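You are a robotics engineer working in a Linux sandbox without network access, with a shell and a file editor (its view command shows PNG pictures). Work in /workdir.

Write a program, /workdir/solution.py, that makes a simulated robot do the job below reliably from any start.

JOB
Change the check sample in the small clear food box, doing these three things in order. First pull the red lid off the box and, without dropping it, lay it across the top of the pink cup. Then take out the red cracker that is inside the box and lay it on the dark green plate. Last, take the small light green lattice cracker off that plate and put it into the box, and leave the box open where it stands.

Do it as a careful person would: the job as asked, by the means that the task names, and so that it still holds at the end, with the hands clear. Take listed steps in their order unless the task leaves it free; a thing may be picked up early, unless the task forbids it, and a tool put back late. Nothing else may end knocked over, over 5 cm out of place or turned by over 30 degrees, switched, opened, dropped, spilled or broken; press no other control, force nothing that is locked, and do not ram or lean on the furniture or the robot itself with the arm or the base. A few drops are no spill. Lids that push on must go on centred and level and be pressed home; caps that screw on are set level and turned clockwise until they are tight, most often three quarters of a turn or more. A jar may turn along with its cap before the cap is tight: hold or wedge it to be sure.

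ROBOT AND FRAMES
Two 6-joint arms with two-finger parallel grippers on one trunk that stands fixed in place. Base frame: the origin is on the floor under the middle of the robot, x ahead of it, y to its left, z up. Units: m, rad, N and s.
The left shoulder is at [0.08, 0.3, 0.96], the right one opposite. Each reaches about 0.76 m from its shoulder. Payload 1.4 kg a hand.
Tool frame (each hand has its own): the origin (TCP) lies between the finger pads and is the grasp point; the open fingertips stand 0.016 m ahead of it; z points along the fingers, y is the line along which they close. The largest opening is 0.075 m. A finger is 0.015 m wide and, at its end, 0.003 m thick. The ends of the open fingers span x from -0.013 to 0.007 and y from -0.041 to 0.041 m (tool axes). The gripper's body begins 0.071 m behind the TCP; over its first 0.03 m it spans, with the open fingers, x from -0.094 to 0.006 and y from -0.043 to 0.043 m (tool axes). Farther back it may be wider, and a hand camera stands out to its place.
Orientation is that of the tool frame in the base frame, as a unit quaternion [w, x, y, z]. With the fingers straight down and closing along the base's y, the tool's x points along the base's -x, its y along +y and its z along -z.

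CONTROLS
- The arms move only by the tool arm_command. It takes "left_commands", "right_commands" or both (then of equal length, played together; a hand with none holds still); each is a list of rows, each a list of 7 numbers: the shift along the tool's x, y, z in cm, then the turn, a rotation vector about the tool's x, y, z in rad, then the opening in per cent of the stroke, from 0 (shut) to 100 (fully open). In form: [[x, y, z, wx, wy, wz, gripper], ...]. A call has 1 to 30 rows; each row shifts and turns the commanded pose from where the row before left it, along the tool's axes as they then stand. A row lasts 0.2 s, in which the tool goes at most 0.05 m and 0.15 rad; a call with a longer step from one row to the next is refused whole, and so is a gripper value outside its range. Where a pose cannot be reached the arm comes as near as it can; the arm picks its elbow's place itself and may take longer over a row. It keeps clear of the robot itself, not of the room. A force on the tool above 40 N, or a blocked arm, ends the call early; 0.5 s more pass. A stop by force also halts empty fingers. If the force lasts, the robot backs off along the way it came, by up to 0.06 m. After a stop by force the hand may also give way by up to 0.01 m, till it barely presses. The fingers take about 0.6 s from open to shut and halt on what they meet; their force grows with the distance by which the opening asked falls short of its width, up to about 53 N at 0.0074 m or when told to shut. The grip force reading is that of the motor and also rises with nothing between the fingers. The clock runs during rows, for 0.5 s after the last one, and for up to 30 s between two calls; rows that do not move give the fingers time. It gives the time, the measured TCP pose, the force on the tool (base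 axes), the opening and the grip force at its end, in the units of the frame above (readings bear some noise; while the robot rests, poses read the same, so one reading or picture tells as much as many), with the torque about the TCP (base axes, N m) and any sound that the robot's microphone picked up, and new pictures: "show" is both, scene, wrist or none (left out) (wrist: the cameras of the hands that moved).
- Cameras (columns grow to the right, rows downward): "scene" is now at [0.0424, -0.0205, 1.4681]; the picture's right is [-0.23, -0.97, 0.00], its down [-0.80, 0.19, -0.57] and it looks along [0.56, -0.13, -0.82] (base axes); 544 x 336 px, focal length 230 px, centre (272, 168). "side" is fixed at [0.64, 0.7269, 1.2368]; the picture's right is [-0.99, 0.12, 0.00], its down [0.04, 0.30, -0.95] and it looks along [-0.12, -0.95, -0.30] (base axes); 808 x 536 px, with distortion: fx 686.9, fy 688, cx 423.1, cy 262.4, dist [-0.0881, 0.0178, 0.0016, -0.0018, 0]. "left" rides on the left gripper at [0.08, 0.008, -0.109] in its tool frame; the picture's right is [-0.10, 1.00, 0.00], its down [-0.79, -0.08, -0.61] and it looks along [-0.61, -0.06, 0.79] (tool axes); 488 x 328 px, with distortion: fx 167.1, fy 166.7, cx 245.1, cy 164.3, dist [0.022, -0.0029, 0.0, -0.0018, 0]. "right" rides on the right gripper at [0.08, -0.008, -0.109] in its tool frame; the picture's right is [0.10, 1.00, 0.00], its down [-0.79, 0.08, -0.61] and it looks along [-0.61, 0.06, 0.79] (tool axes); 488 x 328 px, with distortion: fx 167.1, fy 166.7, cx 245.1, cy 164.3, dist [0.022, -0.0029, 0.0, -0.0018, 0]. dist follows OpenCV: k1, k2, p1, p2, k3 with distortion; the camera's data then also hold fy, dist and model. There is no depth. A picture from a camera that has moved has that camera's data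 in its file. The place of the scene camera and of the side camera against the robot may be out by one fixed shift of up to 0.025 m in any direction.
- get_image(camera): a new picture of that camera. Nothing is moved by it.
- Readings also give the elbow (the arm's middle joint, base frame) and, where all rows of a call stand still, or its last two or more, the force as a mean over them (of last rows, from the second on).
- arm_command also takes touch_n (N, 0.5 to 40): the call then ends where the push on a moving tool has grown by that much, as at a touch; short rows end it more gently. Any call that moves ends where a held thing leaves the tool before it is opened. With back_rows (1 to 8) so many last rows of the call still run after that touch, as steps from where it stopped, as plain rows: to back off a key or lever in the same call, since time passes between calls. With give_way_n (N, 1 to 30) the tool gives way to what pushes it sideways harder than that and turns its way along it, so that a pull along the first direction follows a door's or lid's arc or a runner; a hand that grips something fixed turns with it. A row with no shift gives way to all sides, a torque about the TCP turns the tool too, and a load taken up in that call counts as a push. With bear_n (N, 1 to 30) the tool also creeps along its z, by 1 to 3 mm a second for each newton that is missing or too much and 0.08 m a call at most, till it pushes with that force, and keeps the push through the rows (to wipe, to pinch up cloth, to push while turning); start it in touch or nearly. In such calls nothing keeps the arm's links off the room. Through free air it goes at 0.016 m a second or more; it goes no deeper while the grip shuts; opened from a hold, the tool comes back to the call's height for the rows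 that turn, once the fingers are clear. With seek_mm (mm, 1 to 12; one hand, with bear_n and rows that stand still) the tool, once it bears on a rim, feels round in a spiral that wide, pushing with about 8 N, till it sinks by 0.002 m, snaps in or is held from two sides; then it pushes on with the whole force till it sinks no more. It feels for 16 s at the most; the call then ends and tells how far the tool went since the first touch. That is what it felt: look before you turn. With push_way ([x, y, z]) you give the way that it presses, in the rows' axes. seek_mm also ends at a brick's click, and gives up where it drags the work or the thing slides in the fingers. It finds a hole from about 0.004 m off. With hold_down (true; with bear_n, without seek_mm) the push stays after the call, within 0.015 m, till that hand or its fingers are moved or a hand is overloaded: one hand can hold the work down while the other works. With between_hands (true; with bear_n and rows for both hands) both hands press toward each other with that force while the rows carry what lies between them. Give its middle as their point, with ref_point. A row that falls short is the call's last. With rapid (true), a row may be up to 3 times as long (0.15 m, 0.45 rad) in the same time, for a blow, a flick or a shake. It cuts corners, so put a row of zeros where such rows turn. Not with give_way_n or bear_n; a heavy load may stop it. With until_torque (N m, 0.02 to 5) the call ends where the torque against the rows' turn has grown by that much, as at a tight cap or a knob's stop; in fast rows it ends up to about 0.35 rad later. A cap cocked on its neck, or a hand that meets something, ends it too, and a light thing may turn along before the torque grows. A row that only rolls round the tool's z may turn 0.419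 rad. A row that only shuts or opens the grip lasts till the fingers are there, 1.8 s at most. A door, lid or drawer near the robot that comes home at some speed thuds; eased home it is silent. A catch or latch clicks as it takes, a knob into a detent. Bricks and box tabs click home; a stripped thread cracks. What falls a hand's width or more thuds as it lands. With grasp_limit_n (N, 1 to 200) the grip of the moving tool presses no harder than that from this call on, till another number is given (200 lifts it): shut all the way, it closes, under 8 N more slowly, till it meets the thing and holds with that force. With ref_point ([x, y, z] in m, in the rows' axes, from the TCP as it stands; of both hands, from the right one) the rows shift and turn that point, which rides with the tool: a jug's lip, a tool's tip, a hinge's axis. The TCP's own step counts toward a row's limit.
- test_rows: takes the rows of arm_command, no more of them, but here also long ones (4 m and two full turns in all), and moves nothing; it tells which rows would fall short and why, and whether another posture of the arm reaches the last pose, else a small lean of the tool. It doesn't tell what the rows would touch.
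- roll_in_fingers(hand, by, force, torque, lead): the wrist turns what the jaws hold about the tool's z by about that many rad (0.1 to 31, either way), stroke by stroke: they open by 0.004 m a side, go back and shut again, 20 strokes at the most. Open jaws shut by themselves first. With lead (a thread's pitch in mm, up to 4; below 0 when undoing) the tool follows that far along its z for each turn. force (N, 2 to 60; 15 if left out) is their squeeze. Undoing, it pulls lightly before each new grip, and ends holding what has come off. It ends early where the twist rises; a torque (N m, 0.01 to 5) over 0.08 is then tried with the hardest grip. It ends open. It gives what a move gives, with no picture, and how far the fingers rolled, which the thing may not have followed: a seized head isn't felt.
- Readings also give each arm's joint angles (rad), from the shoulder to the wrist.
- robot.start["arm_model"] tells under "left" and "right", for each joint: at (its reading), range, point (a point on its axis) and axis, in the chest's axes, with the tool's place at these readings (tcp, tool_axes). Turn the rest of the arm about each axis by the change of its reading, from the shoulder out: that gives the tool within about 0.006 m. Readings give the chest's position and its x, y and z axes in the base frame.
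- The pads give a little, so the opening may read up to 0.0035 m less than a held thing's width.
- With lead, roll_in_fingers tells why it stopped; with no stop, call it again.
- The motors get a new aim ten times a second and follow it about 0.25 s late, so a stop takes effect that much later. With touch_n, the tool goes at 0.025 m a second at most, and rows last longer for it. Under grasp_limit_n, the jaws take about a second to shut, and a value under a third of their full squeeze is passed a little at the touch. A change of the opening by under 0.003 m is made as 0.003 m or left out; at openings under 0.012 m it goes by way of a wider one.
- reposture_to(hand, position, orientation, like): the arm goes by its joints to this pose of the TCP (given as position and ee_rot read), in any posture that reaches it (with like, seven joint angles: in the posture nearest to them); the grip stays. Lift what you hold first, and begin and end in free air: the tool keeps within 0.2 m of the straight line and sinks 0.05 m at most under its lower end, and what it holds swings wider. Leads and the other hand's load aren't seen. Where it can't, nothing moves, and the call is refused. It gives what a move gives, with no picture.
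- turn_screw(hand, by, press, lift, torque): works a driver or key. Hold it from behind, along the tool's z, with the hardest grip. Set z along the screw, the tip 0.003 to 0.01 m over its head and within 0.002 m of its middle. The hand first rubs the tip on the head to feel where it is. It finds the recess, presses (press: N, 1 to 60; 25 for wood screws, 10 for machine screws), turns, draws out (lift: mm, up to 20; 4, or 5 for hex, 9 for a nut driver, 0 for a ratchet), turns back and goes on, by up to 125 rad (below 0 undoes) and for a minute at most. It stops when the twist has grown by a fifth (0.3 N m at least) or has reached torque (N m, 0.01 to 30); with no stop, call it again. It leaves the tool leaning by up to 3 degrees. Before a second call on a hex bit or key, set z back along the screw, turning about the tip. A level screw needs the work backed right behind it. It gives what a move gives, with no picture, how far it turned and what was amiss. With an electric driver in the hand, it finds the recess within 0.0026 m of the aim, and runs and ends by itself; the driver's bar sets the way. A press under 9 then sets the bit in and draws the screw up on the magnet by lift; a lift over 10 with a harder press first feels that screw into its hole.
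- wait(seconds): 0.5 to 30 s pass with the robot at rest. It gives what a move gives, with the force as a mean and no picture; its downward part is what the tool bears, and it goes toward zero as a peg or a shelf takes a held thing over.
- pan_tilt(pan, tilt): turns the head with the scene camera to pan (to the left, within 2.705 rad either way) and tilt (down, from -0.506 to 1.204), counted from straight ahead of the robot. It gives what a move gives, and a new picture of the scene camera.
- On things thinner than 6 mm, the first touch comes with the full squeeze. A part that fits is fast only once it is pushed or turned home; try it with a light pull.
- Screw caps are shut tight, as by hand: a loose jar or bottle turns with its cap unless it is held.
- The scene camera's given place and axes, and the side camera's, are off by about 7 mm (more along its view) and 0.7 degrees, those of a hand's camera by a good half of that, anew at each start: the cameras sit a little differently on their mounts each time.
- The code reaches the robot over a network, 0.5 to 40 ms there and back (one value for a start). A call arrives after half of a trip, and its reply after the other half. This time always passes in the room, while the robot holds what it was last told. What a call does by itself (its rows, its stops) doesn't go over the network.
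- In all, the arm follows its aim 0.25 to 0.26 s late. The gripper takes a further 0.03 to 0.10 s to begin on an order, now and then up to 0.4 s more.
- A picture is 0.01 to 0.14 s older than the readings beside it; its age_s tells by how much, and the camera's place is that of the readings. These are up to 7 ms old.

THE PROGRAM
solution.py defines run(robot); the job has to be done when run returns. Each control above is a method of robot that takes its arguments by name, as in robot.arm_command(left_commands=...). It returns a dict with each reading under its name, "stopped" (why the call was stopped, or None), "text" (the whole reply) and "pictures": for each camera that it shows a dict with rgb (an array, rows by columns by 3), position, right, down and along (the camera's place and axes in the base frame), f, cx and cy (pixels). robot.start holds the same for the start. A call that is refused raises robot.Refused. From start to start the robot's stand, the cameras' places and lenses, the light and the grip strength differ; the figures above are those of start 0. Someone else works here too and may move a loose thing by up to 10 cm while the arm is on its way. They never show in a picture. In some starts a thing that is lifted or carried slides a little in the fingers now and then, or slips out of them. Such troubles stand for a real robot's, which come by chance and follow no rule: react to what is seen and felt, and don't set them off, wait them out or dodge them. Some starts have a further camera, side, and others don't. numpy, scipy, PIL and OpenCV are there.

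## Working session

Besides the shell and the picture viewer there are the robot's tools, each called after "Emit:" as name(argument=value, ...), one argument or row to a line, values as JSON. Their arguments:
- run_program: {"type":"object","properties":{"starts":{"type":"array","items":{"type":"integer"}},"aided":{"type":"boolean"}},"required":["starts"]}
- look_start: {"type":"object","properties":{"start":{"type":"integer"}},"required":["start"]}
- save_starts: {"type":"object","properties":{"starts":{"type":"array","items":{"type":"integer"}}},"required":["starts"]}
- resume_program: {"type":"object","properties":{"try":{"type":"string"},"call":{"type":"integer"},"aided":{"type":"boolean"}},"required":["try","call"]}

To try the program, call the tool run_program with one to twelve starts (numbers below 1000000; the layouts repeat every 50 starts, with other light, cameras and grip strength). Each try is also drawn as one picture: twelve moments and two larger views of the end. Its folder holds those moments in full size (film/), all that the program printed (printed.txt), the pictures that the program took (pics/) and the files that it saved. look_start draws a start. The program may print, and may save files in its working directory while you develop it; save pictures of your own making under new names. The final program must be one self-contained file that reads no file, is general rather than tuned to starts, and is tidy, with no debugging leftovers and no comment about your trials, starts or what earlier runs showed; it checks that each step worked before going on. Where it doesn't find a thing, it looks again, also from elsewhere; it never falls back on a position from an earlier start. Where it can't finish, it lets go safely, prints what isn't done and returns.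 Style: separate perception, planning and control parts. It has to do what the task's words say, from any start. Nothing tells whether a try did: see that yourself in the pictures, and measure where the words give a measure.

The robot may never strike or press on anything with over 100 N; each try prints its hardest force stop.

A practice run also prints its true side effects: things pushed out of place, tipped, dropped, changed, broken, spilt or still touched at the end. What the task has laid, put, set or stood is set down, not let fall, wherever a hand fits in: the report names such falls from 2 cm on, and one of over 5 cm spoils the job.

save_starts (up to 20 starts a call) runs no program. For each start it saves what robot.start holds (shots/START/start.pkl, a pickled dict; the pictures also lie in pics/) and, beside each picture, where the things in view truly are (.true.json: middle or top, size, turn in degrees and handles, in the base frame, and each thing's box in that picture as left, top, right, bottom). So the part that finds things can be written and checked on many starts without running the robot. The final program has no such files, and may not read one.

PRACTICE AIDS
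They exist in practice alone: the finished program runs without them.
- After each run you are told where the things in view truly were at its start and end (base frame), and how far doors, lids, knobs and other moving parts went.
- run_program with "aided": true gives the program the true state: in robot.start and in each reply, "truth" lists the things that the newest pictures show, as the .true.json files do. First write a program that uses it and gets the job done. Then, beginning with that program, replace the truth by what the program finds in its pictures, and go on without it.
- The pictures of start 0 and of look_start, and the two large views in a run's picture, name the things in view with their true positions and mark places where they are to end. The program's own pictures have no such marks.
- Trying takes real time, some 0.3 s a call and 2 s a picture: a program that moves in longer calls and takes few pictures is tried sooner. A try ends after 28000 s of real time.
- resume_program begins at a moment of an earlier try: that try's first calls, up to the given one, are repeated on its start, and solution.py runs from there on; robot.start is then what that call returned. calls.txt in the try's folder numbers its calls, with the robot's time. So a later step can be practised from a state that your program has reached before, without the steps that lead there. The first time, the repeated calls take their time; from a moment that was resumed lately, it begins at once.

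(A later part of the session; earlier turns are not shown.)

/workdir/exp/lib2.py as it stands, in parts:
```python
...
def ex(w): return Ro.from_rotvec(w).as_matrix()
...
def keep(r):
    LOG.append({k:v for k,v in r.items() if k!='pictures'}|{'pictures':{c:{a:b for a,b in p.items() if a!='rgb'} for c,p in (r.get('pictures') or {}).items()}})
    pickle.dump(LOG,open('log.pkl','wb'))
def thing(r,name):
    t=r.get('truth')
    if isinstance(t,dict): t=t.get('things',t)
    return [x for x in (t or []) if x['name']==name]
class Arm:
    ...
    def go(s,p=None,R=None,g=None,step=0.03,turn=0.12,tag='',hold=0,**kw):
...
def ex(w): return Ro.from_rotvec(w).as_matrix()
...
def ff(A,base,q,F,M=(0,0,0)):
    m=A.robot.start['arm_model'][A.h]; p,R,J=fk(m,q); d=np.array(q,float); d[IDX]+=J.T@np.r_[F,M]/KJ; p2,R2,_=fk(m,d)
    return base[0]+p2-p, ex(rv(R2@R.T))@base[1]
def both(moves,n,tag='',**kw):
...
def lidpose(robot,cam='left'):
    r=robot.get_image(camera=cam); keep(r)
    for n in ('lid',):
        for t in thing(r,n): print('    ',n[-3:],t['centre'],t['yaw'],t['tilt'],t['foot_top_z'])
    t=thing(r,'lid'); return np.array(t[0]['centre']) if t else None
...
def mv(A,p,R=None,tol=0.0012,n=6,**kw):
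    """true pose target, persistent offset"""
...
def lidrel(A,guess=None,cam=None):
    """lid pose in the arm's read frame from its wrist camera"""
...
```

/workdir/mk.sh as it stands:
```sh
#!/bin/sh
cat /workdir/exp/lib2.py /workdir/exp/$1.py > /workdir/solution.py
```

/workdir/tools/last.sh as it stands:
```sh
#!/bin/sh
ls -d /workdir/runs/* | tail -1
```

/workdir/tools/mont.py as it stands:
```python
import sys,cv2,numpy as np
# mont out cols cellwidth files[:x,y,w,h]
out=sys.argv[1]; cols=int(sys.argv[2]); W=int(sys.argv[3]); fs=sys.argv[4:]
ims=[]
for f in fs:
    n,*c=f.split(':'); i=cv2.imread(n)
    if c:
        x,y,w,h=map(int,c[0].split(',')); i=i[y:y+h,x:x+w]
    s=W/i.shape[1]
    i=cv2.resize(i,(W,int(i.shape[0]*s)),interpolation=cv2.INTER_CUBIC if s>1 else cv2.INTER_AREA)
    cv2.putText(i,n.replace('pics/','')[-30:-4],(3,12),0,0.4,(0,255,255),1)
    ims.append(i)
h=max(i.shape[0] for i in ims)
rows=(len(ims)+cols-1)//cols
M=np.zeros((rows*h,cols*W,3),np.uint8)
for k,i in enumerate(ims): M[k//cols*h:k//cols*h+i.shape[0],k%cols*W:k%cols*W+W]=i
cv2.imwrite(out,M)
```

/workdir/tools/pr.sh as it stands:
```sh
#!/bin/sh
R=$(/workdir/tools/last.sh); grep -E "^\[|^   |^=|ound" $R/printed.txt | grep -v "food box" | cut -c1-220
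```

Emit:
resume_program(
  try="runs/032_start6",
  call=33,
  aided=true,
)

```text
start 6: the program ran to its end; ended at 50 s after 47 calls; force stops 0; side effects: food box is still touched; food box/cap is still touched; cracker does not stay where it was left; food box does not stay where it was left; food box/cap does not stay where it was left; picture: runs/033_start6/film.png
truly, at the start (base frame, m): food box middle [0.5, 0.03, 0.83], turned 0.0 degrees; cracker middle [0.5, 0.03, 0.812], turned -90.0 degrees; side plate middle [0.51, -0.18, 0.81], turned -90.0 degrees; cracker middle [0.51, -0.18, 0.814], turned -90.0 degrees; marker pen middle [0.63, -0.351, 0.808], turned -90.0 degrees; lid middle [0.5, 0.03, 0.859], turned 0.0 degrees; marker cap middle [0.682, -0.351, 0.809], turned -90.0 degrees; top right chest drawer middle [0.554, -0.194, 0.644], slid to 0.0 (shut 0.0, open 0.343); top left chest drawer middle [0.554, 0.194, 0.644], slid to 0.0 (shut 0.0, open 0.343); dial middle [0.71, -0.3, 0.848], turned to 0.0 degrees (shut 0.0, open 355.0); kitchen timer middle [0.71, -0.3, 0.817], turned -90.0 degrees; plastic cup middle [0.66, -0.05, 0.85], turned -90.0 degrees; tumbler middle [0.78, 0.33, 0.846], turned -90.0 degrees; dish cloth middle [0.582, 0.638, 0.801], its own corners [[0.478, 0.747, 0.801], [0.472, 0.54, 0.801], [0.681, 0.533, 0.801], [0.686, 0.74, 0.802]], 100% lying open
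truly, at the end (base frame, m): food box middle [0.493, 0.033, 0.847], turned -18.0 degrees; cracker middle [0.493, 0.031, 0.829], turned -108.0 degrees; side plate middle [0.51, -0.18, 0.81], turned -90.0 degrees; cracker middle [0.51, -0.18, 0.814], turned -90.0 degrees; lid middle [0.492, 0.034, 0.876], turned -18.0 degrees; plastic cup middle [0.66, -0.05, 0.85], turned -90.0 degrees; top left chest drawer middle [0.554, 0.194, 0.644], slid to 0.0 (shut 0.0, open 0.343); top right chest drawer middle [0.554, -0.194, 0.644], slid to 0.0 (shut 0.0, open 0.343); tumbler middle [0.78, 0.33, 0.846], turned -90.0 degrees; marker pen middle [0.63, -0.351, 0.808], turned -90.0 degrees; kitchen timer middle [0.71, -0.3, 0.817], turned -90.0 degrees; dial middle [0.71, -0.3, 0.848], turned to 0.0 degrees (shut 0.0, open 355.0); middle left chest drawer middle [0.554, 0.194, 0.419], slid to 0.0 (shut 0.0, open 0.343)
truly, parts that move: top right chest drawer slides from 0 (shut) to 343 (open) mm: 0 at the start, 0 to 0 on the way, 0 at the end; top left chest drawer slides from 0 (shut) to 343 (open) mm: 0 at the start, 0 to 0 on the way, 0 at the end; dial turns from 0 (shut) to 355 (open) degrees: 0 at the start, 0 to 0 on the way, 0 at the end; middle left chest drawer slides from 0 (shut) to 343 (open) mm: 0 at the start, 0 to 0 on the way, 0 at the end
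 -0.1] F [-0.1  0.6  1.5] w 0.075 gf 0.1 stop None
     lid [0.483, 0.032, 0.874] -20.0 2 tips [-63.8  39.7   5.8] [-63.6 -35.3   5.8] yaw 0.1 tilt 40.7 res 0.30 n 99
[30] right  t=44.9 cmd [0.4044 0.0692 0.8389] got [0.4054 0.0691 0.8413] d(mm) [ 1.  -0.1  2.4] rot [-0.2 -0.5 -0. ] F [-0.9  1.2  1.7] w 0.075 gf 0.0 stop None
     lid [0.483, 0.032, 0.874] -20.0 2 tips [-59.2  40.3   6.4] [-58.9 -34.7   6.2] yaw 0.3 tilt 40.8 res 0.25 n 100
[32] right  t=45.7 cmd [0.4091 0.0675 0.8389] got [0.4093 0.0668 0.8405] d(mm) [ 0.2 -0.7  1.6] rot [-0.4 -0.5 -0.1] F [-0.8  3.4  0.1] w 0.075 gf 0.1 stop None
     lid [0.483, 0.032, 0.874] -20.0 2 tips [-54.5  39.3   5.1] [-54.  -35.7   5. ] yaw 0.5 tilt 40.4 res 0.28 n 102
[34] right  t=46.5 cmd [0.4138 0.0658 0.8389] got [0.4127 0.0647 0.8401] d(mm) [-1.1 -1.1  1.2] rot [-0.6 -0.4  0.1] F [-0.3  1.6  1.9] w 0.075 gf 0.1 stop None
     lid [0.484, 0.032, 0.875] -20.0 2 tips [-51.9  38.9   4.3] [-51.5 -36.1   4.5] yaw 0.2 tilt 40.5 res 0.34 n 114
[36] right  t=47.3 cmd [0.4185 0.0641 0.8389] got [0.4163 0.0626 0.839 ] d(mm) [-2.2 -1.5  0.1] rot [-1.1 -0.3  0.1] F [-1.5 -1.8  1.4] w 0.075 gf 0.1 stop None
     lid [0.486, 0.032, 0.875] -19.0 2 tips [-50.2  38.2   2.7] [-50.9 -36.8   3.4] yaw -1.0 tilt 40.9 res 0.30 n 112
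[38] right  t=48.1 cmd [0.4232 0.0624 0.8389] got [0.4237 0.0597 0.8395] d(mm) [ 0.5 -2.7  0.6] rot [-0.9 -0.7 -0.2] F [0.  1.8 0.2] w 0.075 gf 0.1 stop None
     lid [0.486, 0.032, 0.875] -19.0 2 tips [-41.5  37.8   3.6] [-41.9 -37.2   3.3] yaw -0.1 tilt 40.3 res 0.26 n 138
[40] right  t=48.8 cmd [0.4279 0.0607 0.8389] got [0.4257 0.0594 0.8397] d(mm) [-2.2 -1.3  0.8] rot [-1.1 -0.5 -0.1] F [-2.3  2.1  0.8] w 0.075 gf 0.1 stop None
     lid [0.487, 0.033, 0.875] -19.0 2 tips [-40.3  37.5   3.4] [-40.6 -37.5   3.6] yaw -0.4 tilt 40.5 res 0.24 n 145
[42] right  t=49.6 cmd [0.4326 0.0589 0.8389] got [0.4297 0.0588 0.8402] d(mm) [-2.9 -0.1  1.3] rot [-1.3 -0.6  0.2] F [-1.9  3.5  0.3] w 0.075 gf 0.0 stop None
     lid [0.49, 0.033, 0.876] -18.0 2 tips [-39.3  37.5   3.1] [-40.2 -37.5   3.7] yaw -1.1 tilt 40.5 res 0.21 n 146
[44] right  t=50.4 cmd [0.4373 0.0572 0.8389] got [0.4329 0.0578 0.8403] d(mm) [-4.4  0.6  1.4] rot [-1.5 -0.5  0.4] F [-2.2  2.8  1.4] w 0.075 gf 0.1 stop None
     lid [0.492, 0.034, 0.876] -18.0 2 tips [-38.3  37.3   2.8] [-39.7 -37.7   3.8] yaw -1.7 tilt 40.7 res 0.22 n 142
     lid [0.492, 0.034, 0.876] -18.0 2 [0.864, 0.888]
     lid [0.492, 0.034, 0.876] -18.0 2 [0.864, 0.888]
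```

```bash
cd /workdir && tail -3 runs/033_start6/calls.txt; cat > exp/e30.py <<'EOF'
def run(robot):
    L=Arm(robot,'left'); Rr=Arm(robot,'right'); L.g=0
    Rr.dp=np.array([5.2,-8.3,-14.9])*1e-3; Rr.dR=ex(np.radians([-1.9,2.8,.3]))
    Rr.go(g=0,hold=3,grasp_limit_n=200); lidrel(Rr); lidpose(robot,'side')
    both([(L,L.cp-[0,0,0.008],L.cR,0),(Rr,Rr.cp-[0,0,0.008],Rr.cR,0)],3); lidrel(Rr)
    bl=(L.cp.copy(),L.cR.copy()); br=(Rr.cp.copy(),Rr.cR.copy()); ql=L.q.copy(); qr=Rr.q.copy()
    u=np.array([0.1,0.2,1]); aL=0.009*L.R[:,2]; aR=0.012*Rr.R[:,2]-0.025*Rr.R[:,1]
    print(ql,qr)
    for V in (4,8,12,15,18,21,24,27,30,33):
        FL=u*V; FR=-u*V-[0,0,2]
        r=both([(L,*ff(L,bl,ql,FL,np.cross(aL,FL)),0),(Rr,*ff(Rr,br,qr,FR,np.cross(aR,FR)),0)],5,tag=f'V={V}'); lidpose(robot)
        if r['stopped'] or L.p[2]>bl[0][2]+0.03: break
    lidpose(robot,'side')
EOF
./mk.sh e30
```

```text
78 50.4 s get_image
79 50.5 s get_image
80 50.5 s get_image
```

Emit:
resume_program(
  try="runs/033_start6",
  call=80,
  aided=true,
)

```text
start 6: the program ran to its end; ended at 63 s after 18 calls; force stops 0; side effects: food box is still touched; food box/cap is still touched; picture: runs/034_start6/film.png
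truly, at the start (base frame, m): food box middle [0.5, 0.03, 0.83], turned 0.0 degrees; cracker middle [0.5, 0.03, 0.812], turned -90.0 degrees; side plate middle [0.51, -0.18, 0.81], turned -90.0 degrees; cracker middle [0.51, -0.18, 0.814], turned -90.0 degrees; marker pen middle [0.63, -0.351, 0.808], turned -90.0 degrees; lid middle [0.5, 0.03, 0.859], turned 0.0 degrees; marker cap middle [0.682, -0.351, 0.809], turned -90.0 degrees; top right chest drawer middle [0.554, -0.194, 0.644], slid to 0.0 (shut 0.0, open 0.343); top left chest drawer middle [0.554, 0.194, 0.644], slid to 0.0 (shut 0.0, open 0.343); dial middle [0.71, -0.3, 0.848], turned to 0.0 degrees (shut 0.0, open 355.0); kitchen timer middle [0.71, -0.3, 0.817], turned -90.0 degrees; plastic cup middle [0.66, -0.05, 0.85], turned -90.0 degrees; tumbler middle [0.78, 0.33, 0.846], turned -90.0 degrees; dish cloth middle [0.582, 0.638, 0.801], its own corners [[0.478, 0.747, 0.801], [0.472, 0.54, 0.801], [0.681, 0.533, 0.801], [0.686, 0.74, 0.802]], 100% lying open
truly, at the end (base frame, m): food box middle [0.493, 0.032, 0.844], turned -19.0 degrees; cracker middle [0.495, 0.031, 0.826], turned -109.0 degrees; side plate middle [0.51, -0.18, 0.81], turned -90.0 degrees; cracker middle [0.51, -0.18, 0.814], turned -90.0 degrees; lid middle [0.489, 0.033, 0.874], turned -19.0 degrees; plastic cup middle [0.66, -0.05, 0.85], turned -90.0 degrees; top left chest drawer middle [0.554, 0.194, 0.644], slid to 0.0 (shut 0.0, open 0.343); top right chest drawer middle [0.554, -0.194, 0.644], slid to 0.0 (shut 0.0, open 0.343); tumbler middle [0.78, 0.33, 0.846], turned -90.0 degrees; marker pen middle [0.63, -0.351, 0.808], turned -90.0 degrees; middle left chest drawer middle [0.554, 0.194, 0.419],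 slid to 0.0 (shut 0.0, open 0.343); kitchen timer middle [0.71, -0.3, 0.817], turned -90.0 degrees; dial middle [0.71, -0.3, 0.848], turned to 0.0 degrees (shut 0.0, open 355.0)
truly, parts that move: top right chest drawer slides from 0 (shut) to 343 (open) mm: 0 at the start, 0 to 0 on the way, 0 at the end; top left chest drawer slides from 0 (shut) to 343 (open) mm: 0 at the start, 0 to 0 on the way, 0 at the end; dial turns from 0 (shut) to 355 (open) degrees: 0 at the start, 0 to 0 on the way, 0 at the end; middle left chest drawer slides from 0 (shut) to 343 (open) mm: 0 at the start, 0 to 0 on the way, 0 at the end
396] F [-3.4  1.6  4.7] w 0.074 gf 55.0 stop None
     lid [0.493, 0.034, 0.876] -18.0 2 tips [-38.1  36.8   2.6] [-39.4 -37.1   3.2] yaw -1.5 tilt 40.9 res 0.20 n 142
[ 0.066  1.164  0.     1.655 -1.508  0.126  1.876] [ 1.072  0.963  0.     1.408  0.543  2.477 -1.824]
[6] left V=4 t=54.5 cmd [0.5    0.1025 0.8833] got [0.495  0.103  0.8758] F [-0.4 -0.2 -8.3] w 0.0155 gf 56.6 stop None
[6] right V=4 t=54.5 cmd [0.4189 0.0449 0.792 ] got [0.4337 0.0597 0.8333] F [-3.3  0.8  7.9] w 0.074 gf 54.6 stop None
     lid [0.494, 0.034, 0.873] -18.0 3 [0.861, 0.886]
[8] left V=8 t=56.1 cmd [0.5072 0.1043 0.8977] got [0.4949 0.1034 0.8756] F [-3.1 -2.5 -6.8] w 0.0155 gf 56.3 stop None
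[8] right V=8 t=56.1 cmd [0.4074 0.033  0.7666] got [0.433  0.06   0.8296] F [-4.  -3.9 10.9] w 0.074 gf 54.3 stop None
     lid [0.493, 0.035, 0.873] -18.0 4 [0.859, 0.887]
[10] left V=12 t=57.6 cmd [0.5137 0.1062 0.9126] got [0.4958 0.1033 0.878 ] F [  1.8  -1.3 -14. ] w 0.0155 gf 57.0 stop None
[10] right V=12 t=57.6 cmd [0.3943 0.0195 0.7428] got [0.4328 0.0601 0.8262] F [-0.5  2.7 15.2] w 0.074 gf 54.5 stop None
   ! heard: pop
     lid [0.493, 0.034, 0.874] -18.0 3 [0.861, 0.888]
[12] left V=15 t=59.1 cmd [0.5182 0.1078 0.924 ] got [0.4959 0.1033 0.8789] F [  3.4  -0.2 -17.3] w 0.0156 gf 56.4 stop None
[12] right V=15 t=59.1 cmd [0.3836 0.0084 0.7262] got [0.432  0.0599 0.8242] F [-2.4 -0.2 19. ] w 0.074 gf 54.2 stop None
     lid [0.493, 0.034, 0.874] -18.0 3 [0.861, 0.888]
[14] left V=18 t=60.6 cmd [0.5224 0.1095 0.9356] got [0.4958 0.1035 0.8801] F [  4.9   0.  -20.5] w 0.0156 gf 57.0 stop None
[14] right V=18 t=60.6 cmd [ 0.3722 -0.0033  0.7107] got [0.4309 0.0592 0.8222] F [-1.1  0.3 21.4] w 0.0739 gf 53.8 stop None
     lid [0.492, 0.034, 0.875] -18.0 4 [0.86, 0.889]
[16] left V=21 t=62.6 cmd [0.5261 0.1113 0.9474] got [0.4924 0.1017 0.8765] F [ 0.2 -0.4 -0.9] w 0.0155 gf 56.6 stop stopped in row 5 (right hand): the arm was blocked (hand on something outside); the commanded pose is now the measured one
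[16] right V=21 t=62.6 cmd [ 0.36   -0.0156  0.6965] got [0.4339 0.0596 0.832 ] F [-0.3  1.2  2.6] w 0.0739 gf 54.3 stop stopped in row 5 (right hand): the arm was blocked (hand on something outside); the commanded pose is now the measured one
   ! stopped in row 5 (right hand): the arm was blocked (hand on something outside); the commanded pose is now the measured one
     lid [0.489, 0.033, 0.874] -19.0 6 [0.856, 0.892]
     lid [0.489, 0.033, 0.874] -19.0 6 [0.856, 0.892]
```

```bash
cd /workdir && grep -l "pop" runs/*/printed.txt; R=runs/034_start6/pics; ls $R/*.png | xargs -n1 basename | tr '\n' ' '; python3 tools/mont.py view/a.png 2 800 $(ls $R/*_side.png | tail -2 | sed 's/$/:360,190,300,200/') $(ls $R/*_left.png | tail -5 | sed 's/$/:130,50,240,160/' | sed -n '1p;2p;4p;5p')
```

```text
runs/034_start6/printed.txt
091_left.png 093_right.png 094_side.png 096_right.png 099_left.png 101_left.png 103_left.png 105_left.png 108_left.png 110_left.png 111_side.png 
```

View /workdir/view/a.png

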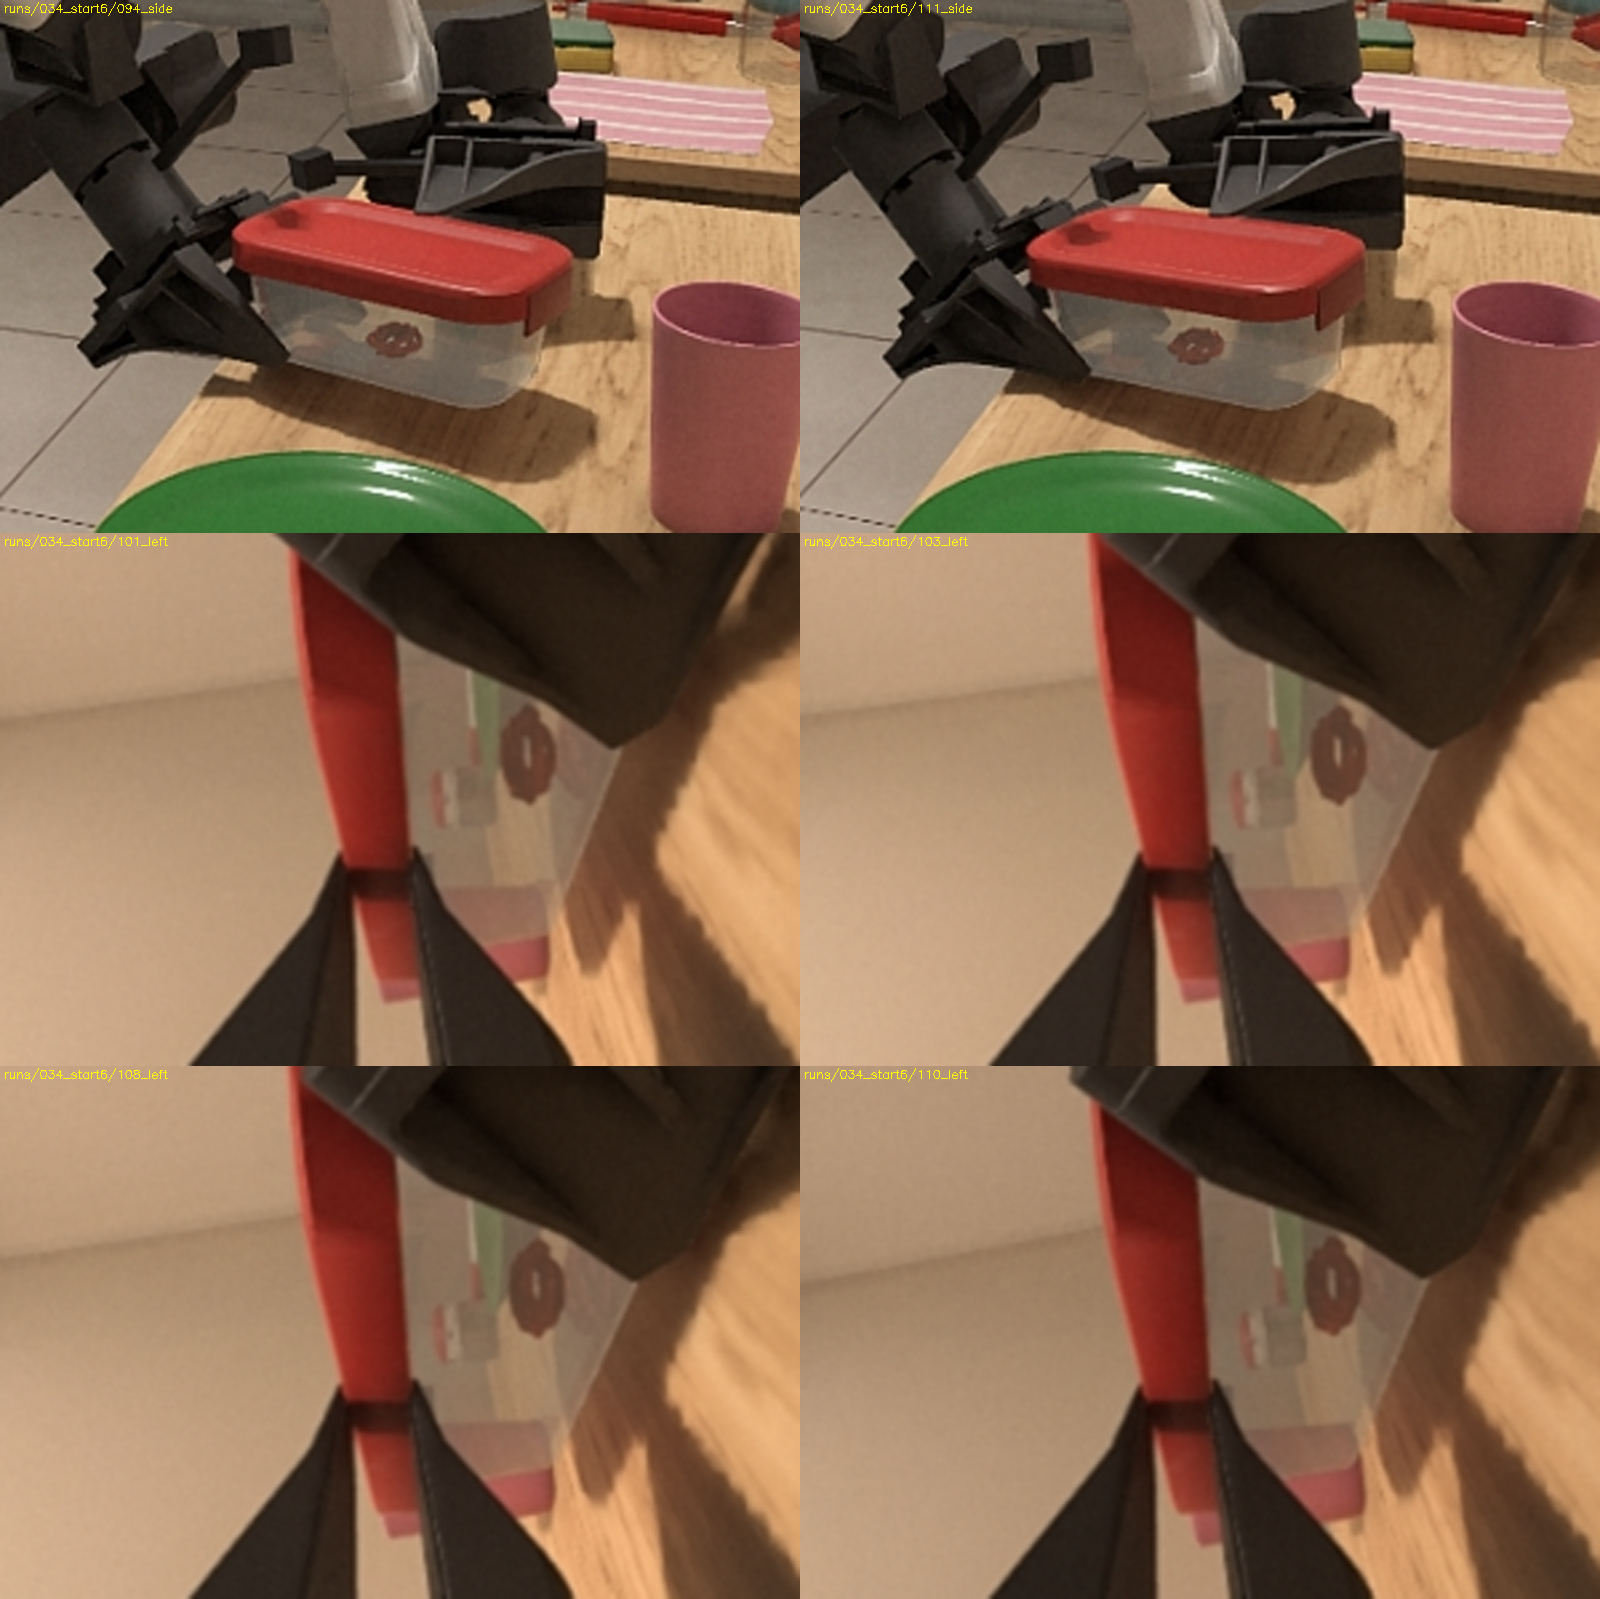

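```bash
cd /workdir && tail -2 runs/034_start6/calls.txt; cat >> exp/lib2.py <<'EOF'
def both_(robot,cam='side'):
    r=robot.get_image(camera=cam); keep(r); l=thing(r,'lid')[0]; b=thing(r,'food box')[0]
    print('     lid',l['centre'],l['yaw'],l['tilt'],l['foot_top_z'],'box',b['centre'],b['yaw'],b['tilt'],b['foot_top_z'])
EOF
cat > exp/e31.py <<'EOF'
def run(robot):
    L=Arm(robot,'left'); Rr=Arm(robot,'right'); L.g=0; Rr.g=0
    n=np.array([np.sin(np.radians(19)),np.cos(np.radians(19)),0])
    both_(robot,'left')
    L.go(g=28,hold=1); both_(robot,'left'); p0=L.p.copy(); R0=L.R.copy()
    for d in (0.003,0.005,0.007,0.009):
        mv(L,p0+d*n,R0,tol=0.001); both_(robot,'left')
        L.go(g=0,hold=3,grasp_limit_n=30); c=L.cp.copy(); r0=L.r['right_position']
        L.go(c+[0,0,0.03],step=0.01); both_(robot,'left'); print('   right dz',L.r['right_position'][2]-r0[2])
        if L.p[2]-p0[2]>0.02 and L.r['right_position'][2]-r0[2]<0.006: break
        L.go(c,step=0.01); L.go(g=28,hold=1)
    both_(robot)
EOF
./mk.sh e31
```

```text
97 62.6 s get_image
98 62.6 s get_image
```

Emit:
resume_program(
  try="runs/034_start6",
  call=98,
  aided=true,
)

```text
start 6: the program ran to its end; ended at 97 s after 47 calls; force stops 0; side effects: food box is still touched; food box/cap is still touched; picture: runs/035_start6/film.png
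truly, at the start (base frame, m): food box middle [0.5, 0.03, 0.83], turned 0.0 degrees; cracker middle [0.5, 0.03, 0.812], turned -90.0 degrees; side plate middle [0.51, -0.18, 0.81], turned -90.0 degrees; cracker middle [0.51, -0.18, 0.814], turned -90.0 degrees; marker pen middle [0.63, -0.351, 0.808], turned -90.0 degrees; lid middle [0.5, 0.03, 0.859], turned 0.0 degrees; marker cap middle [0.682, -0.351, 0.809], turned -90.0 degrees; top right chest drawer middle [0.554, -0.194, 0.644], slid to 0.0 (shut 0.0, open 0.343); top left chest drawer middle [0.554, 0.194, 0.644], slid to 0.0 (shut 0.0, open 0.343); dial middle [0.71, -0.3, 0.848], turned to 0.0 degrees (shut 0.0, open 355.0); kitchen timer middle [0.71, -0.3, 0.817], turned -90.0 degrees; plastic cup middle [0.66, -0.05, 0.85], turned -90.0 degrees; tumbler middle [0.78, 0.33, 0.846], turned -90.0 degrees; dish cloth middle [0.582, 0.638, 0.801], its own corners [[0.478, 0.747, 0.801], [0.472, 0.54, 0.801], [0.681, 0.533, 0.801], [0.686, 0.74, 0.802]], 100% lying open
truly, at the end (base frame, m): food box middle [0.49, 0.04, 0.841], turned -17.0 degrees; cracker middle [0.492, 0.038, 0.823], turned -107.0 degrees; side plate middle [0.51, -0.18, 0.81], turned -90.0 degrees; cracker middle [0.51, -0.18, 0.814], turned -90.0 degrees; lid middle [0.486, 0.04, 0.875], turned -18.0 degrees; plastic cup middle [0.66, -0.05, 0.85], turned -90.0 degrees; top left chest drawer middle [0.554, 0.194, 0.644], slid to 0.0 (shut 0.0, open 0.343); top right chest drawer middle [0.554, -0.194, 0.644], slid to 0.0 (shut 0.0, open 0.343); tumbler middle [0.78, 0.33, 0.846], turned -90.0 degrees; middle left chest drawer middle [0.554, 0.194, 0.419], slid to 0.0 (shut 0.0, open 0.343); marker pen middle [0.63, -0.351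, 0.808], turned -90.0 degrees; kitchen timer middle [0.71, -0.3, 0.817], turned -90.0 degrees; dial middle [0.71, -0.3, 0.848], turned to 0.0 degrees (shut 0.0, open 355.0)
truly, parts that move: top right chest drawer slides from 0 (shut) to 343 (open) mm: 0 at the start, 0 to 0 on the way, 0 at the end; top left chest drawer slides from 0 (shut) to 343 (open) mm: 0 at the start, 0 to 0 on the way, 0 at the end; dial turns from 0 (shut) to 355 (open) degrees: 0 at the start, 0 to 0 on the way, 0 at the end; middle left chest drawer slides from 0 (shut) to 343 (open) mm: 0 at the start, 0 to 0 on the way, 0 at the end
9.0 9 [0.81, 0.899]
   right dz 0.010199999999999987
[19] left  t=76.0 cmd [0.4939 0.1068 0.8826] got [0.4948 0.1085 0.8839] d(mm) [0.9 1.7 1.3] rot [0.  2.2 1.2] F [-4.4 -1.9  2.4] w 0.0159 gf 27.4 stop None
[20] left  t=77.2 cmd [0.4939 0.1068 0.8826] got [0.4952 0.1081 0.8839] d(mm) [1.3 1.3 1.3] rot [0.1 2.  0.7] F [-2.8 -1.2  0.9] w 0.0211 gf 1.0 stop None
[27] left mv t=82.2 it 5 true [0.4948 0.1091 0.8781] err [-0.3  0.3 -0.4] [-0.1  0.3  0.3] off [-0.8 -1.9  1.8] F [ 4.6  0.7 -4.8] w 0.0209 
     lid [0.489, 0.039, 0.872] -18.0 5 [0.855, 0.889] box [0.492, 0.038, 0.841] -18.0 6 [0.802, 0.88]
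[29] left  t=83.7 cmd [0.494  0.1072 0.8799] got [0.4941 0.1088 0.8758] d(mm) [ 0.1  1.6 -4.1] rot [-0.1  1.5  0.6] F [ 1.  -0.8 -0.7] w 0.0159 gf 28.1 stop None
[30] left  t=85.2 cmd [0.494  0.1072 0.9099] got [0.4952 0.1082 0.8927] d(mm) [  1.2   1.  -17.2] rot [-0.2  0.9  1.5] F [-0.6 -1.  -5.5] w 0.0161 gf 28.5 stop None
     lid [0.488, 0.039, 0.89] -19.0 6 [0.873, 0.908] box [0.494, 0.039, 0.856] -19.0 10 [0.81, 0.902]
   right dz 0.011299999999999977
[32] left  t=86.3 cmd [0.494  0.1072 0.8799] got [0.4956 0.1084 0.8829] d(mm) [1.6 1.2 3. ] rot [-0.4  1.6  1. ] F [-4.8 -1.5  2. ] w 0.0159 gf 28.1 stop None
[33] left  t=87.2 cmd [0.494  0.1072 0.8799] got [0.4957 0.1087 0.8827] d(mm) [1.7 1.5 2.8] rot [-0.3  1.4  1. ] F [-2.4 -0.9 -0.3] w 0.0212 gf 1.7 stop None
[40] left mv t=92.3 it 5 true [0.495  0.1113 0.879 ] err [-0.7  0.6  0.5] [ 0.  -0.1 -0.1] off [ 0.3 -1.3 -2. ] F [-6.8 -2.9  1.6] w 0.0212 
     lid [0.487, 0.04, 0.874] -17.0 6 [0.856, 0.892] box [0.491, 0.039, 0.842] -18.0 7 [0.802, 0.882]
[42] left  t=93.9 cmd [0.4953 0.11   0.877 ] got [0.4956 0.111  0.8769] d(mm) [ 0.3  1.  -0.1] rot [0.4 1.1 0.7] F [0.8 0.9 0.4] w 0.0158 gf 27.5 stop None
[43] left  t=95.0 cmd [0.4953 0.11   0.907 ] got [0.4966 0.1105 0.8896] d(mm) [  1.3   0.5 -17.4] rot [-0.1  1.6  1.1] F [  5.5   1.9 -12.1] w 0.0159 gf 28.0 stop None
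     lid [0.487, 0.041, 0.887] -19.0 6 [0.869, 0.905] box [0.493, 0.04, 0.853] -18.0 10 [0.807, 0.898]
   right dz 0.007299999999999973
[45] left  t=96.1 cmd [0.4953 0.11   0.877 ] got [0.4968 0.1112 0.8811] d(mm) [1.5 1.2 4.1] rot [0.  1.5 0.9] F [-5.1 -2.2  2.2] w 0.0157 gf 27.3 stop None
[46] left  t=97.2 cmd [0.4953 0.11   0.877 ] got [0.4968 0.1111 0.8812] d(mm) [1.5 1.1 4.2] rot [0.  1.5 0.9] F [-3.9 -0.6  0.7] w 0.0208 gf 0.5 stop None
     lid [0.486, 0.04, 0.875] -18.0 6 [0.857, 0.892] box [0.49, 0.04, 0.841] -17.0 7 [0.801, 0.882]
```

```bash
cd /workdir && tools/pr.sh | cut -c1-170 | head -14; R=runs/035_start6/pics; ls $R/*.png | xargs -n1 basename | tr '\n' ' '; python3 tools/mont.py view/a.png 2 800 $(ls $R/*_side.png | tail -1 | sed 's/$/:400,220,210,140/') $(ls $R/*_left.png | tail -9 | sed 's/$/:170,70,180,120/' | sed -n '1p;2p;3p;8p;9p')
```

```text
     lid [0.489, 0.033, 0.874] -19.0 6 [0.857, 0.892] box [0.493, 0.032, 0.844] -19.0 6 [0.804, 0.883]
[2] left  t=63.8 cmd [0.4925 0.1019 0.8764] got [0.4928 0.1022 0.8785] d(mm) [0.3 0.3 2.1] rot [-0.3  1.1  0.3] F [-0.2  0.  -0.7] w 0.0205 gf 0.6 stop None
     lid [0.489, 0.033, 0.874] -19.0 6 [0.856, 0.892] box [0.493, 0.032, 0.844] -19.0 6 [0.804, 0.883]
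[4] left mv t=64.5 it 0 true [0.4938 0.1045 0.8788] err [ 0.  -0.5  0.3] [-0.   0.1  0.2] off [-0.3  0.2 -2.4] F [-1.3 -0.9  0.6] w 0.0205 
     lid [0.489, 0.033, 0.874] -19.0 6 [0.856, 0.892] box [0.493, 0.032, 0.843] -19.0 6 [0.804, 0.883]
[6] left  t=66.0 cmd [0.4935 0.1047 0.8764] got [0.4942 0.1046 0.8776] d(mm) [ 0.7 -0.1  1.2] rot [-0.1  1.1  0.6] F [1.8 0.4 0.5] w 0.0159 gf 28.2 stop None
[7] left  t=67.1 cmd [0.4935 0.1047 0.9064] got [0.4945 0.106  0.8864] d(mm) [  1.    1.3 -20. ] rot [0.1 2.1 1.4] F [  5.6   0.4 -10. ] w 0.0159 gf 28.1 stop None
     lid [0.491, 0.035, 0.882] -19.0 4 [0.867, 0.898] box [0.495, 0.035, 0.849] -19.0 8 [0.807, 0.891]
   right dz 0.0042000000000000925
[9] left  t=68.2 cmd [0.4935 0.1047 0.8764] got [0.4944 0.106  0.8787] d(mm) [0.9 1.3 2.3] rot [-0.1  1.9  1.4] F [-4.  -2.2  1.2] w 0.0159 gf 28.1 stop None
[10] left  t=69.3 cmd [0.4935 0.1047 0.8764] got [0.4953 0.1057 0.8795] d(mm) [1.8 1.  3.1] rot [-0.   1.6  0.9] F [-3.6 -0.2 -0.2] w 0.0212 gf 2.0 stop None
[14] left mv t=72.3 it 3 true [0.4945 0.1071 0.8786] err [0.1 0.2 0.1] [ 0.  -0.2  0.2] off [-0.6 -0.3  4. ] F [ 6.8  2.4 -6.5] w 0.021 
     lid [0.49, 0.036, 0.872] -19.0 5 [0.856, 0.889] box [0.493, 0.036, 0.841] -18.0 5 [0.802, 0.879]
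[16] left  t=73.8 cmd [0.4939 0.1068 0.8826] got [0.494  0.1073 0.8763] d(mm) [ 0.1  0.5 -6.3] rot [0.  1.9 0.6] F [ 4.2  0.2 -0.1] w 0.0158 gf 27.7 stop None
113_side.png 114_left.png 116_left.png 118_left.png 121_left.png 129_left.png 133_left.png 144_left.png 148_left.png 159_left.png 162_left.png 166_side.png 
```

View /workdir/view/a.png

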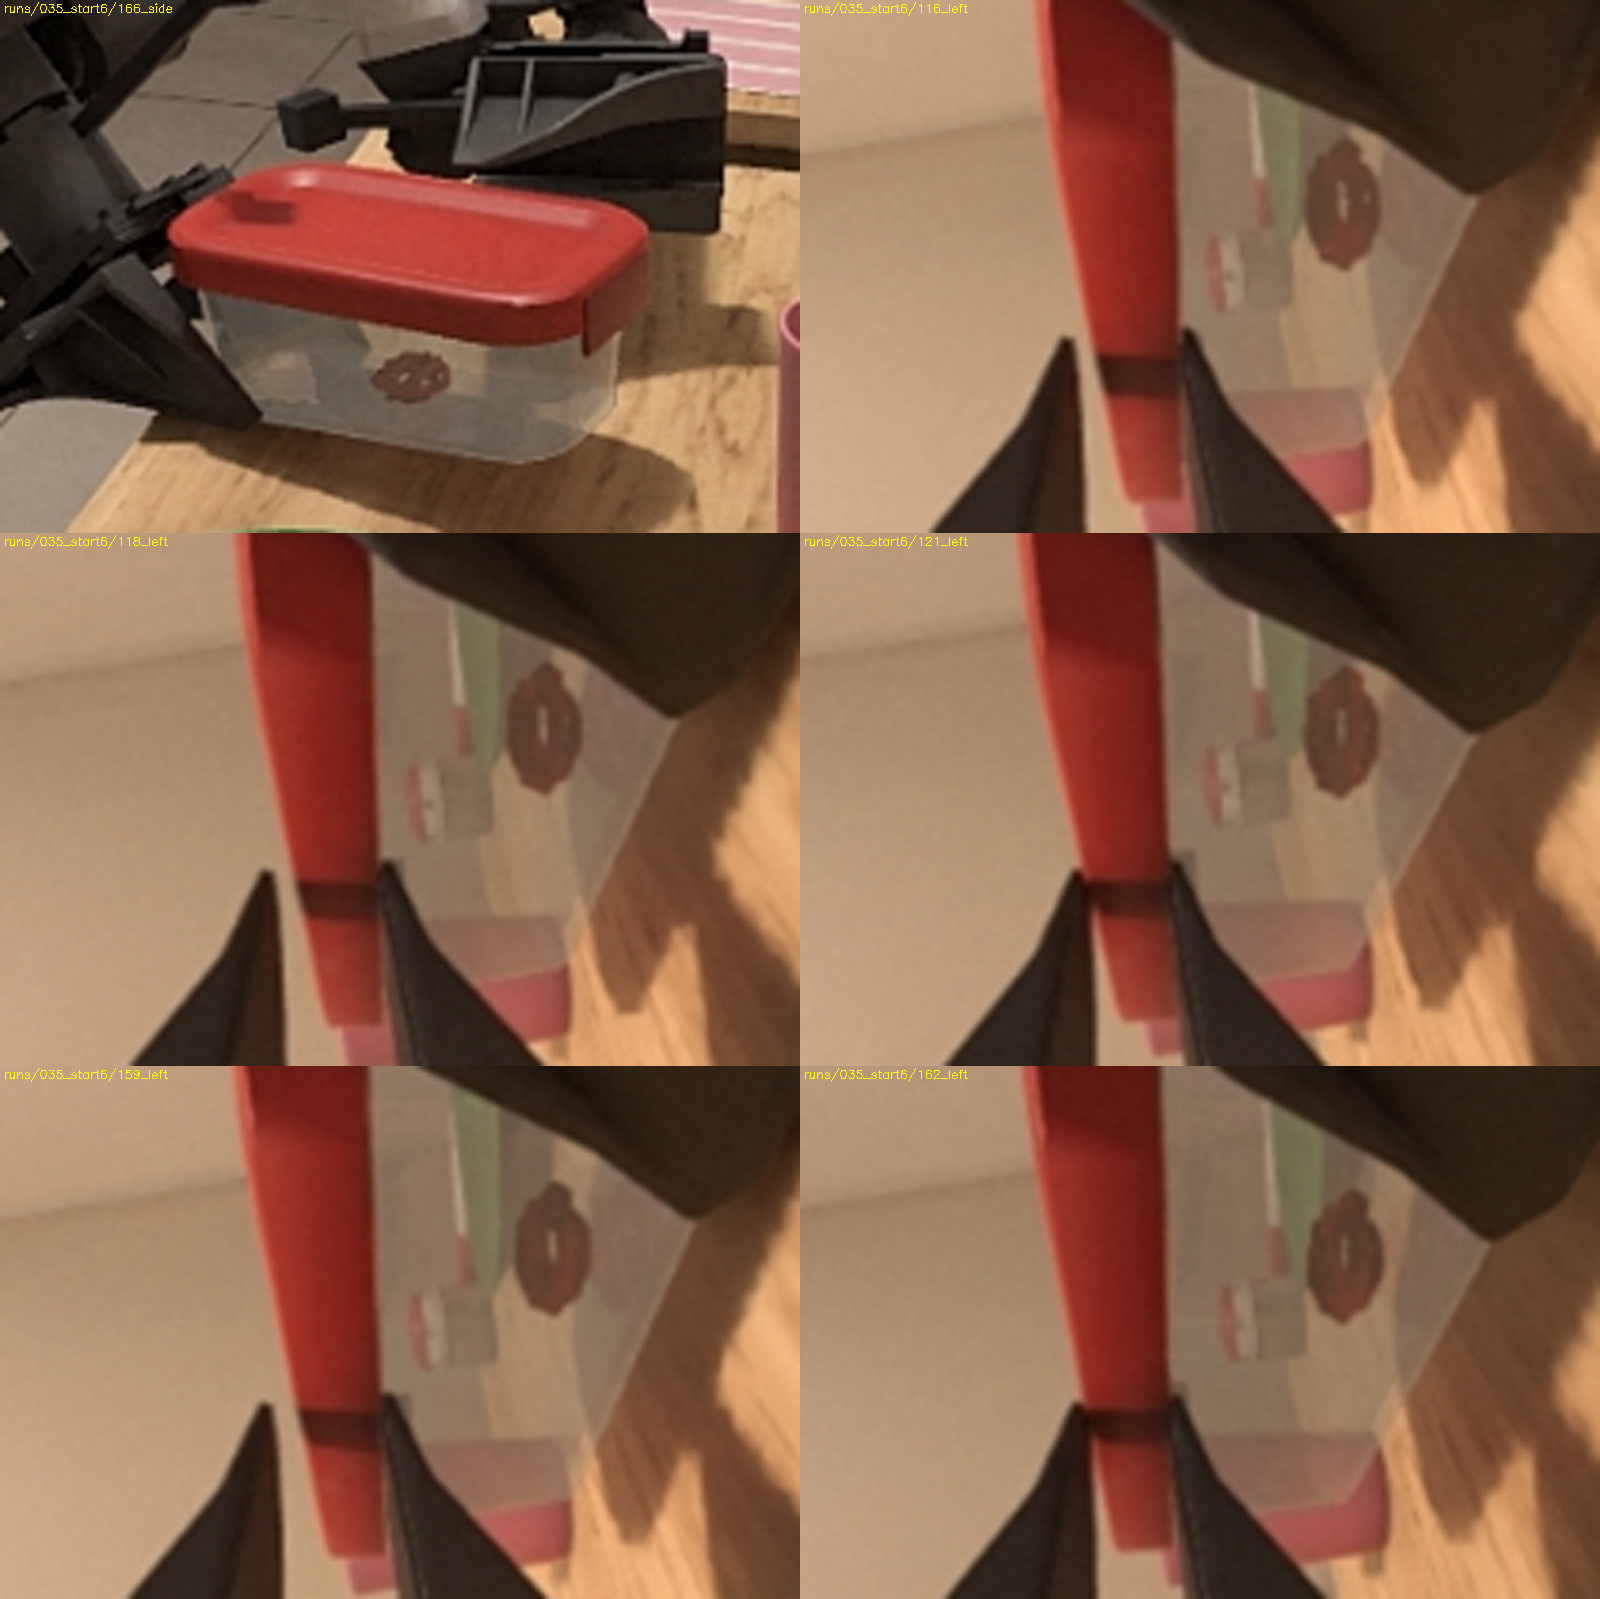

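```bash
cd /workdir && R=runs/032_start6/pics; ls $R | grep right.png | tr '\n' ' '; python3 tools/mont.py view/a.png 2 800 runs/034_start6/pics/096_right.png:60,0,300,200 $(ls $R/*_right.png | tail -5 | sed 's/$/:60,0,300,200/' | sed -n '1p;2p;4p')
```

```text
000_right.png 007_right.png 016_right.png 026_right.png 031_right.png 035_right.png 036_right.png 
```

View /workdir/view/a.png

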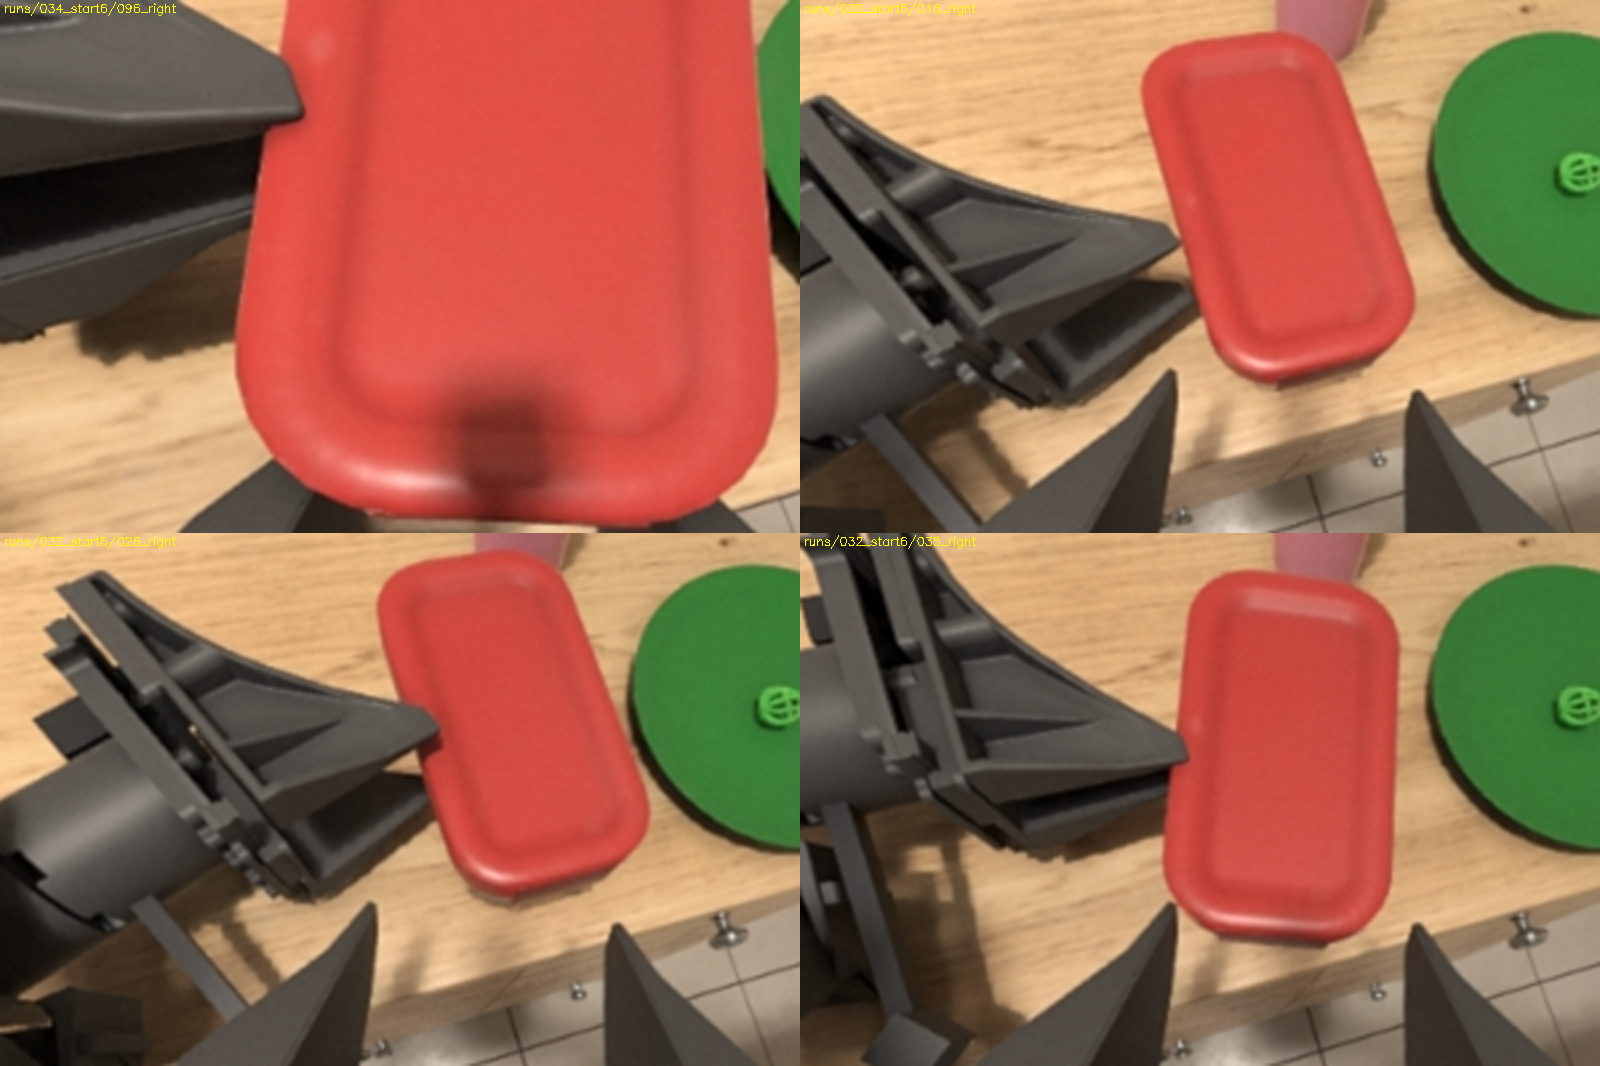

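```bash
cd /workdir && cat > exp/e32.py <<'EOF'
def run(robot):
    L=Arm(robot,'left'); Rr=Arm(robot,'right'); L.g=0; Rr.g=0
    n=np.array([np.sin(np.radians(19)),np.cos(np.radians(19)),0])
    L.go(g=50,hold=1); p0=L.p.copy(); R0=L.R.copy()
    L.go(L.cp+0.03*n); both_(robot,'right')
    Rr.go(Rr.cp-[0,0,0.025],step=0.005); both_(robot,'right'); both_(robot)
    r=robot.get_image(camera='right'); c=np.array(thing(r,'lid')[0]['centre']); dc=c-[0.489,0.033,0.874]; print(dc)
    p0=p0+dc
    for d in (0.004,):
        mv(L,p0+0.015*n,R0,tol=0.001); both_(robot,'left')
        mv(L,p0+d*n,R0,tol=0.001,step=0.005); both_(robot,'left'); both_(robot,'right')
        L.go(g=0,hold=3,grasp_limit_n=30); c=L.cp.copy(); r0=L.r['right_position']; both_(robot,'right')
        for k in range(1,5):
            L.go(c+[0,0,0.012*k]+0.003*n,step=0.01); both_(robot,'right'); print('   right dz',L.r['right_position'][2]-r0[2])
    both_(robot)
EOF
./mk.sh e32
```

```text
(no output)
```

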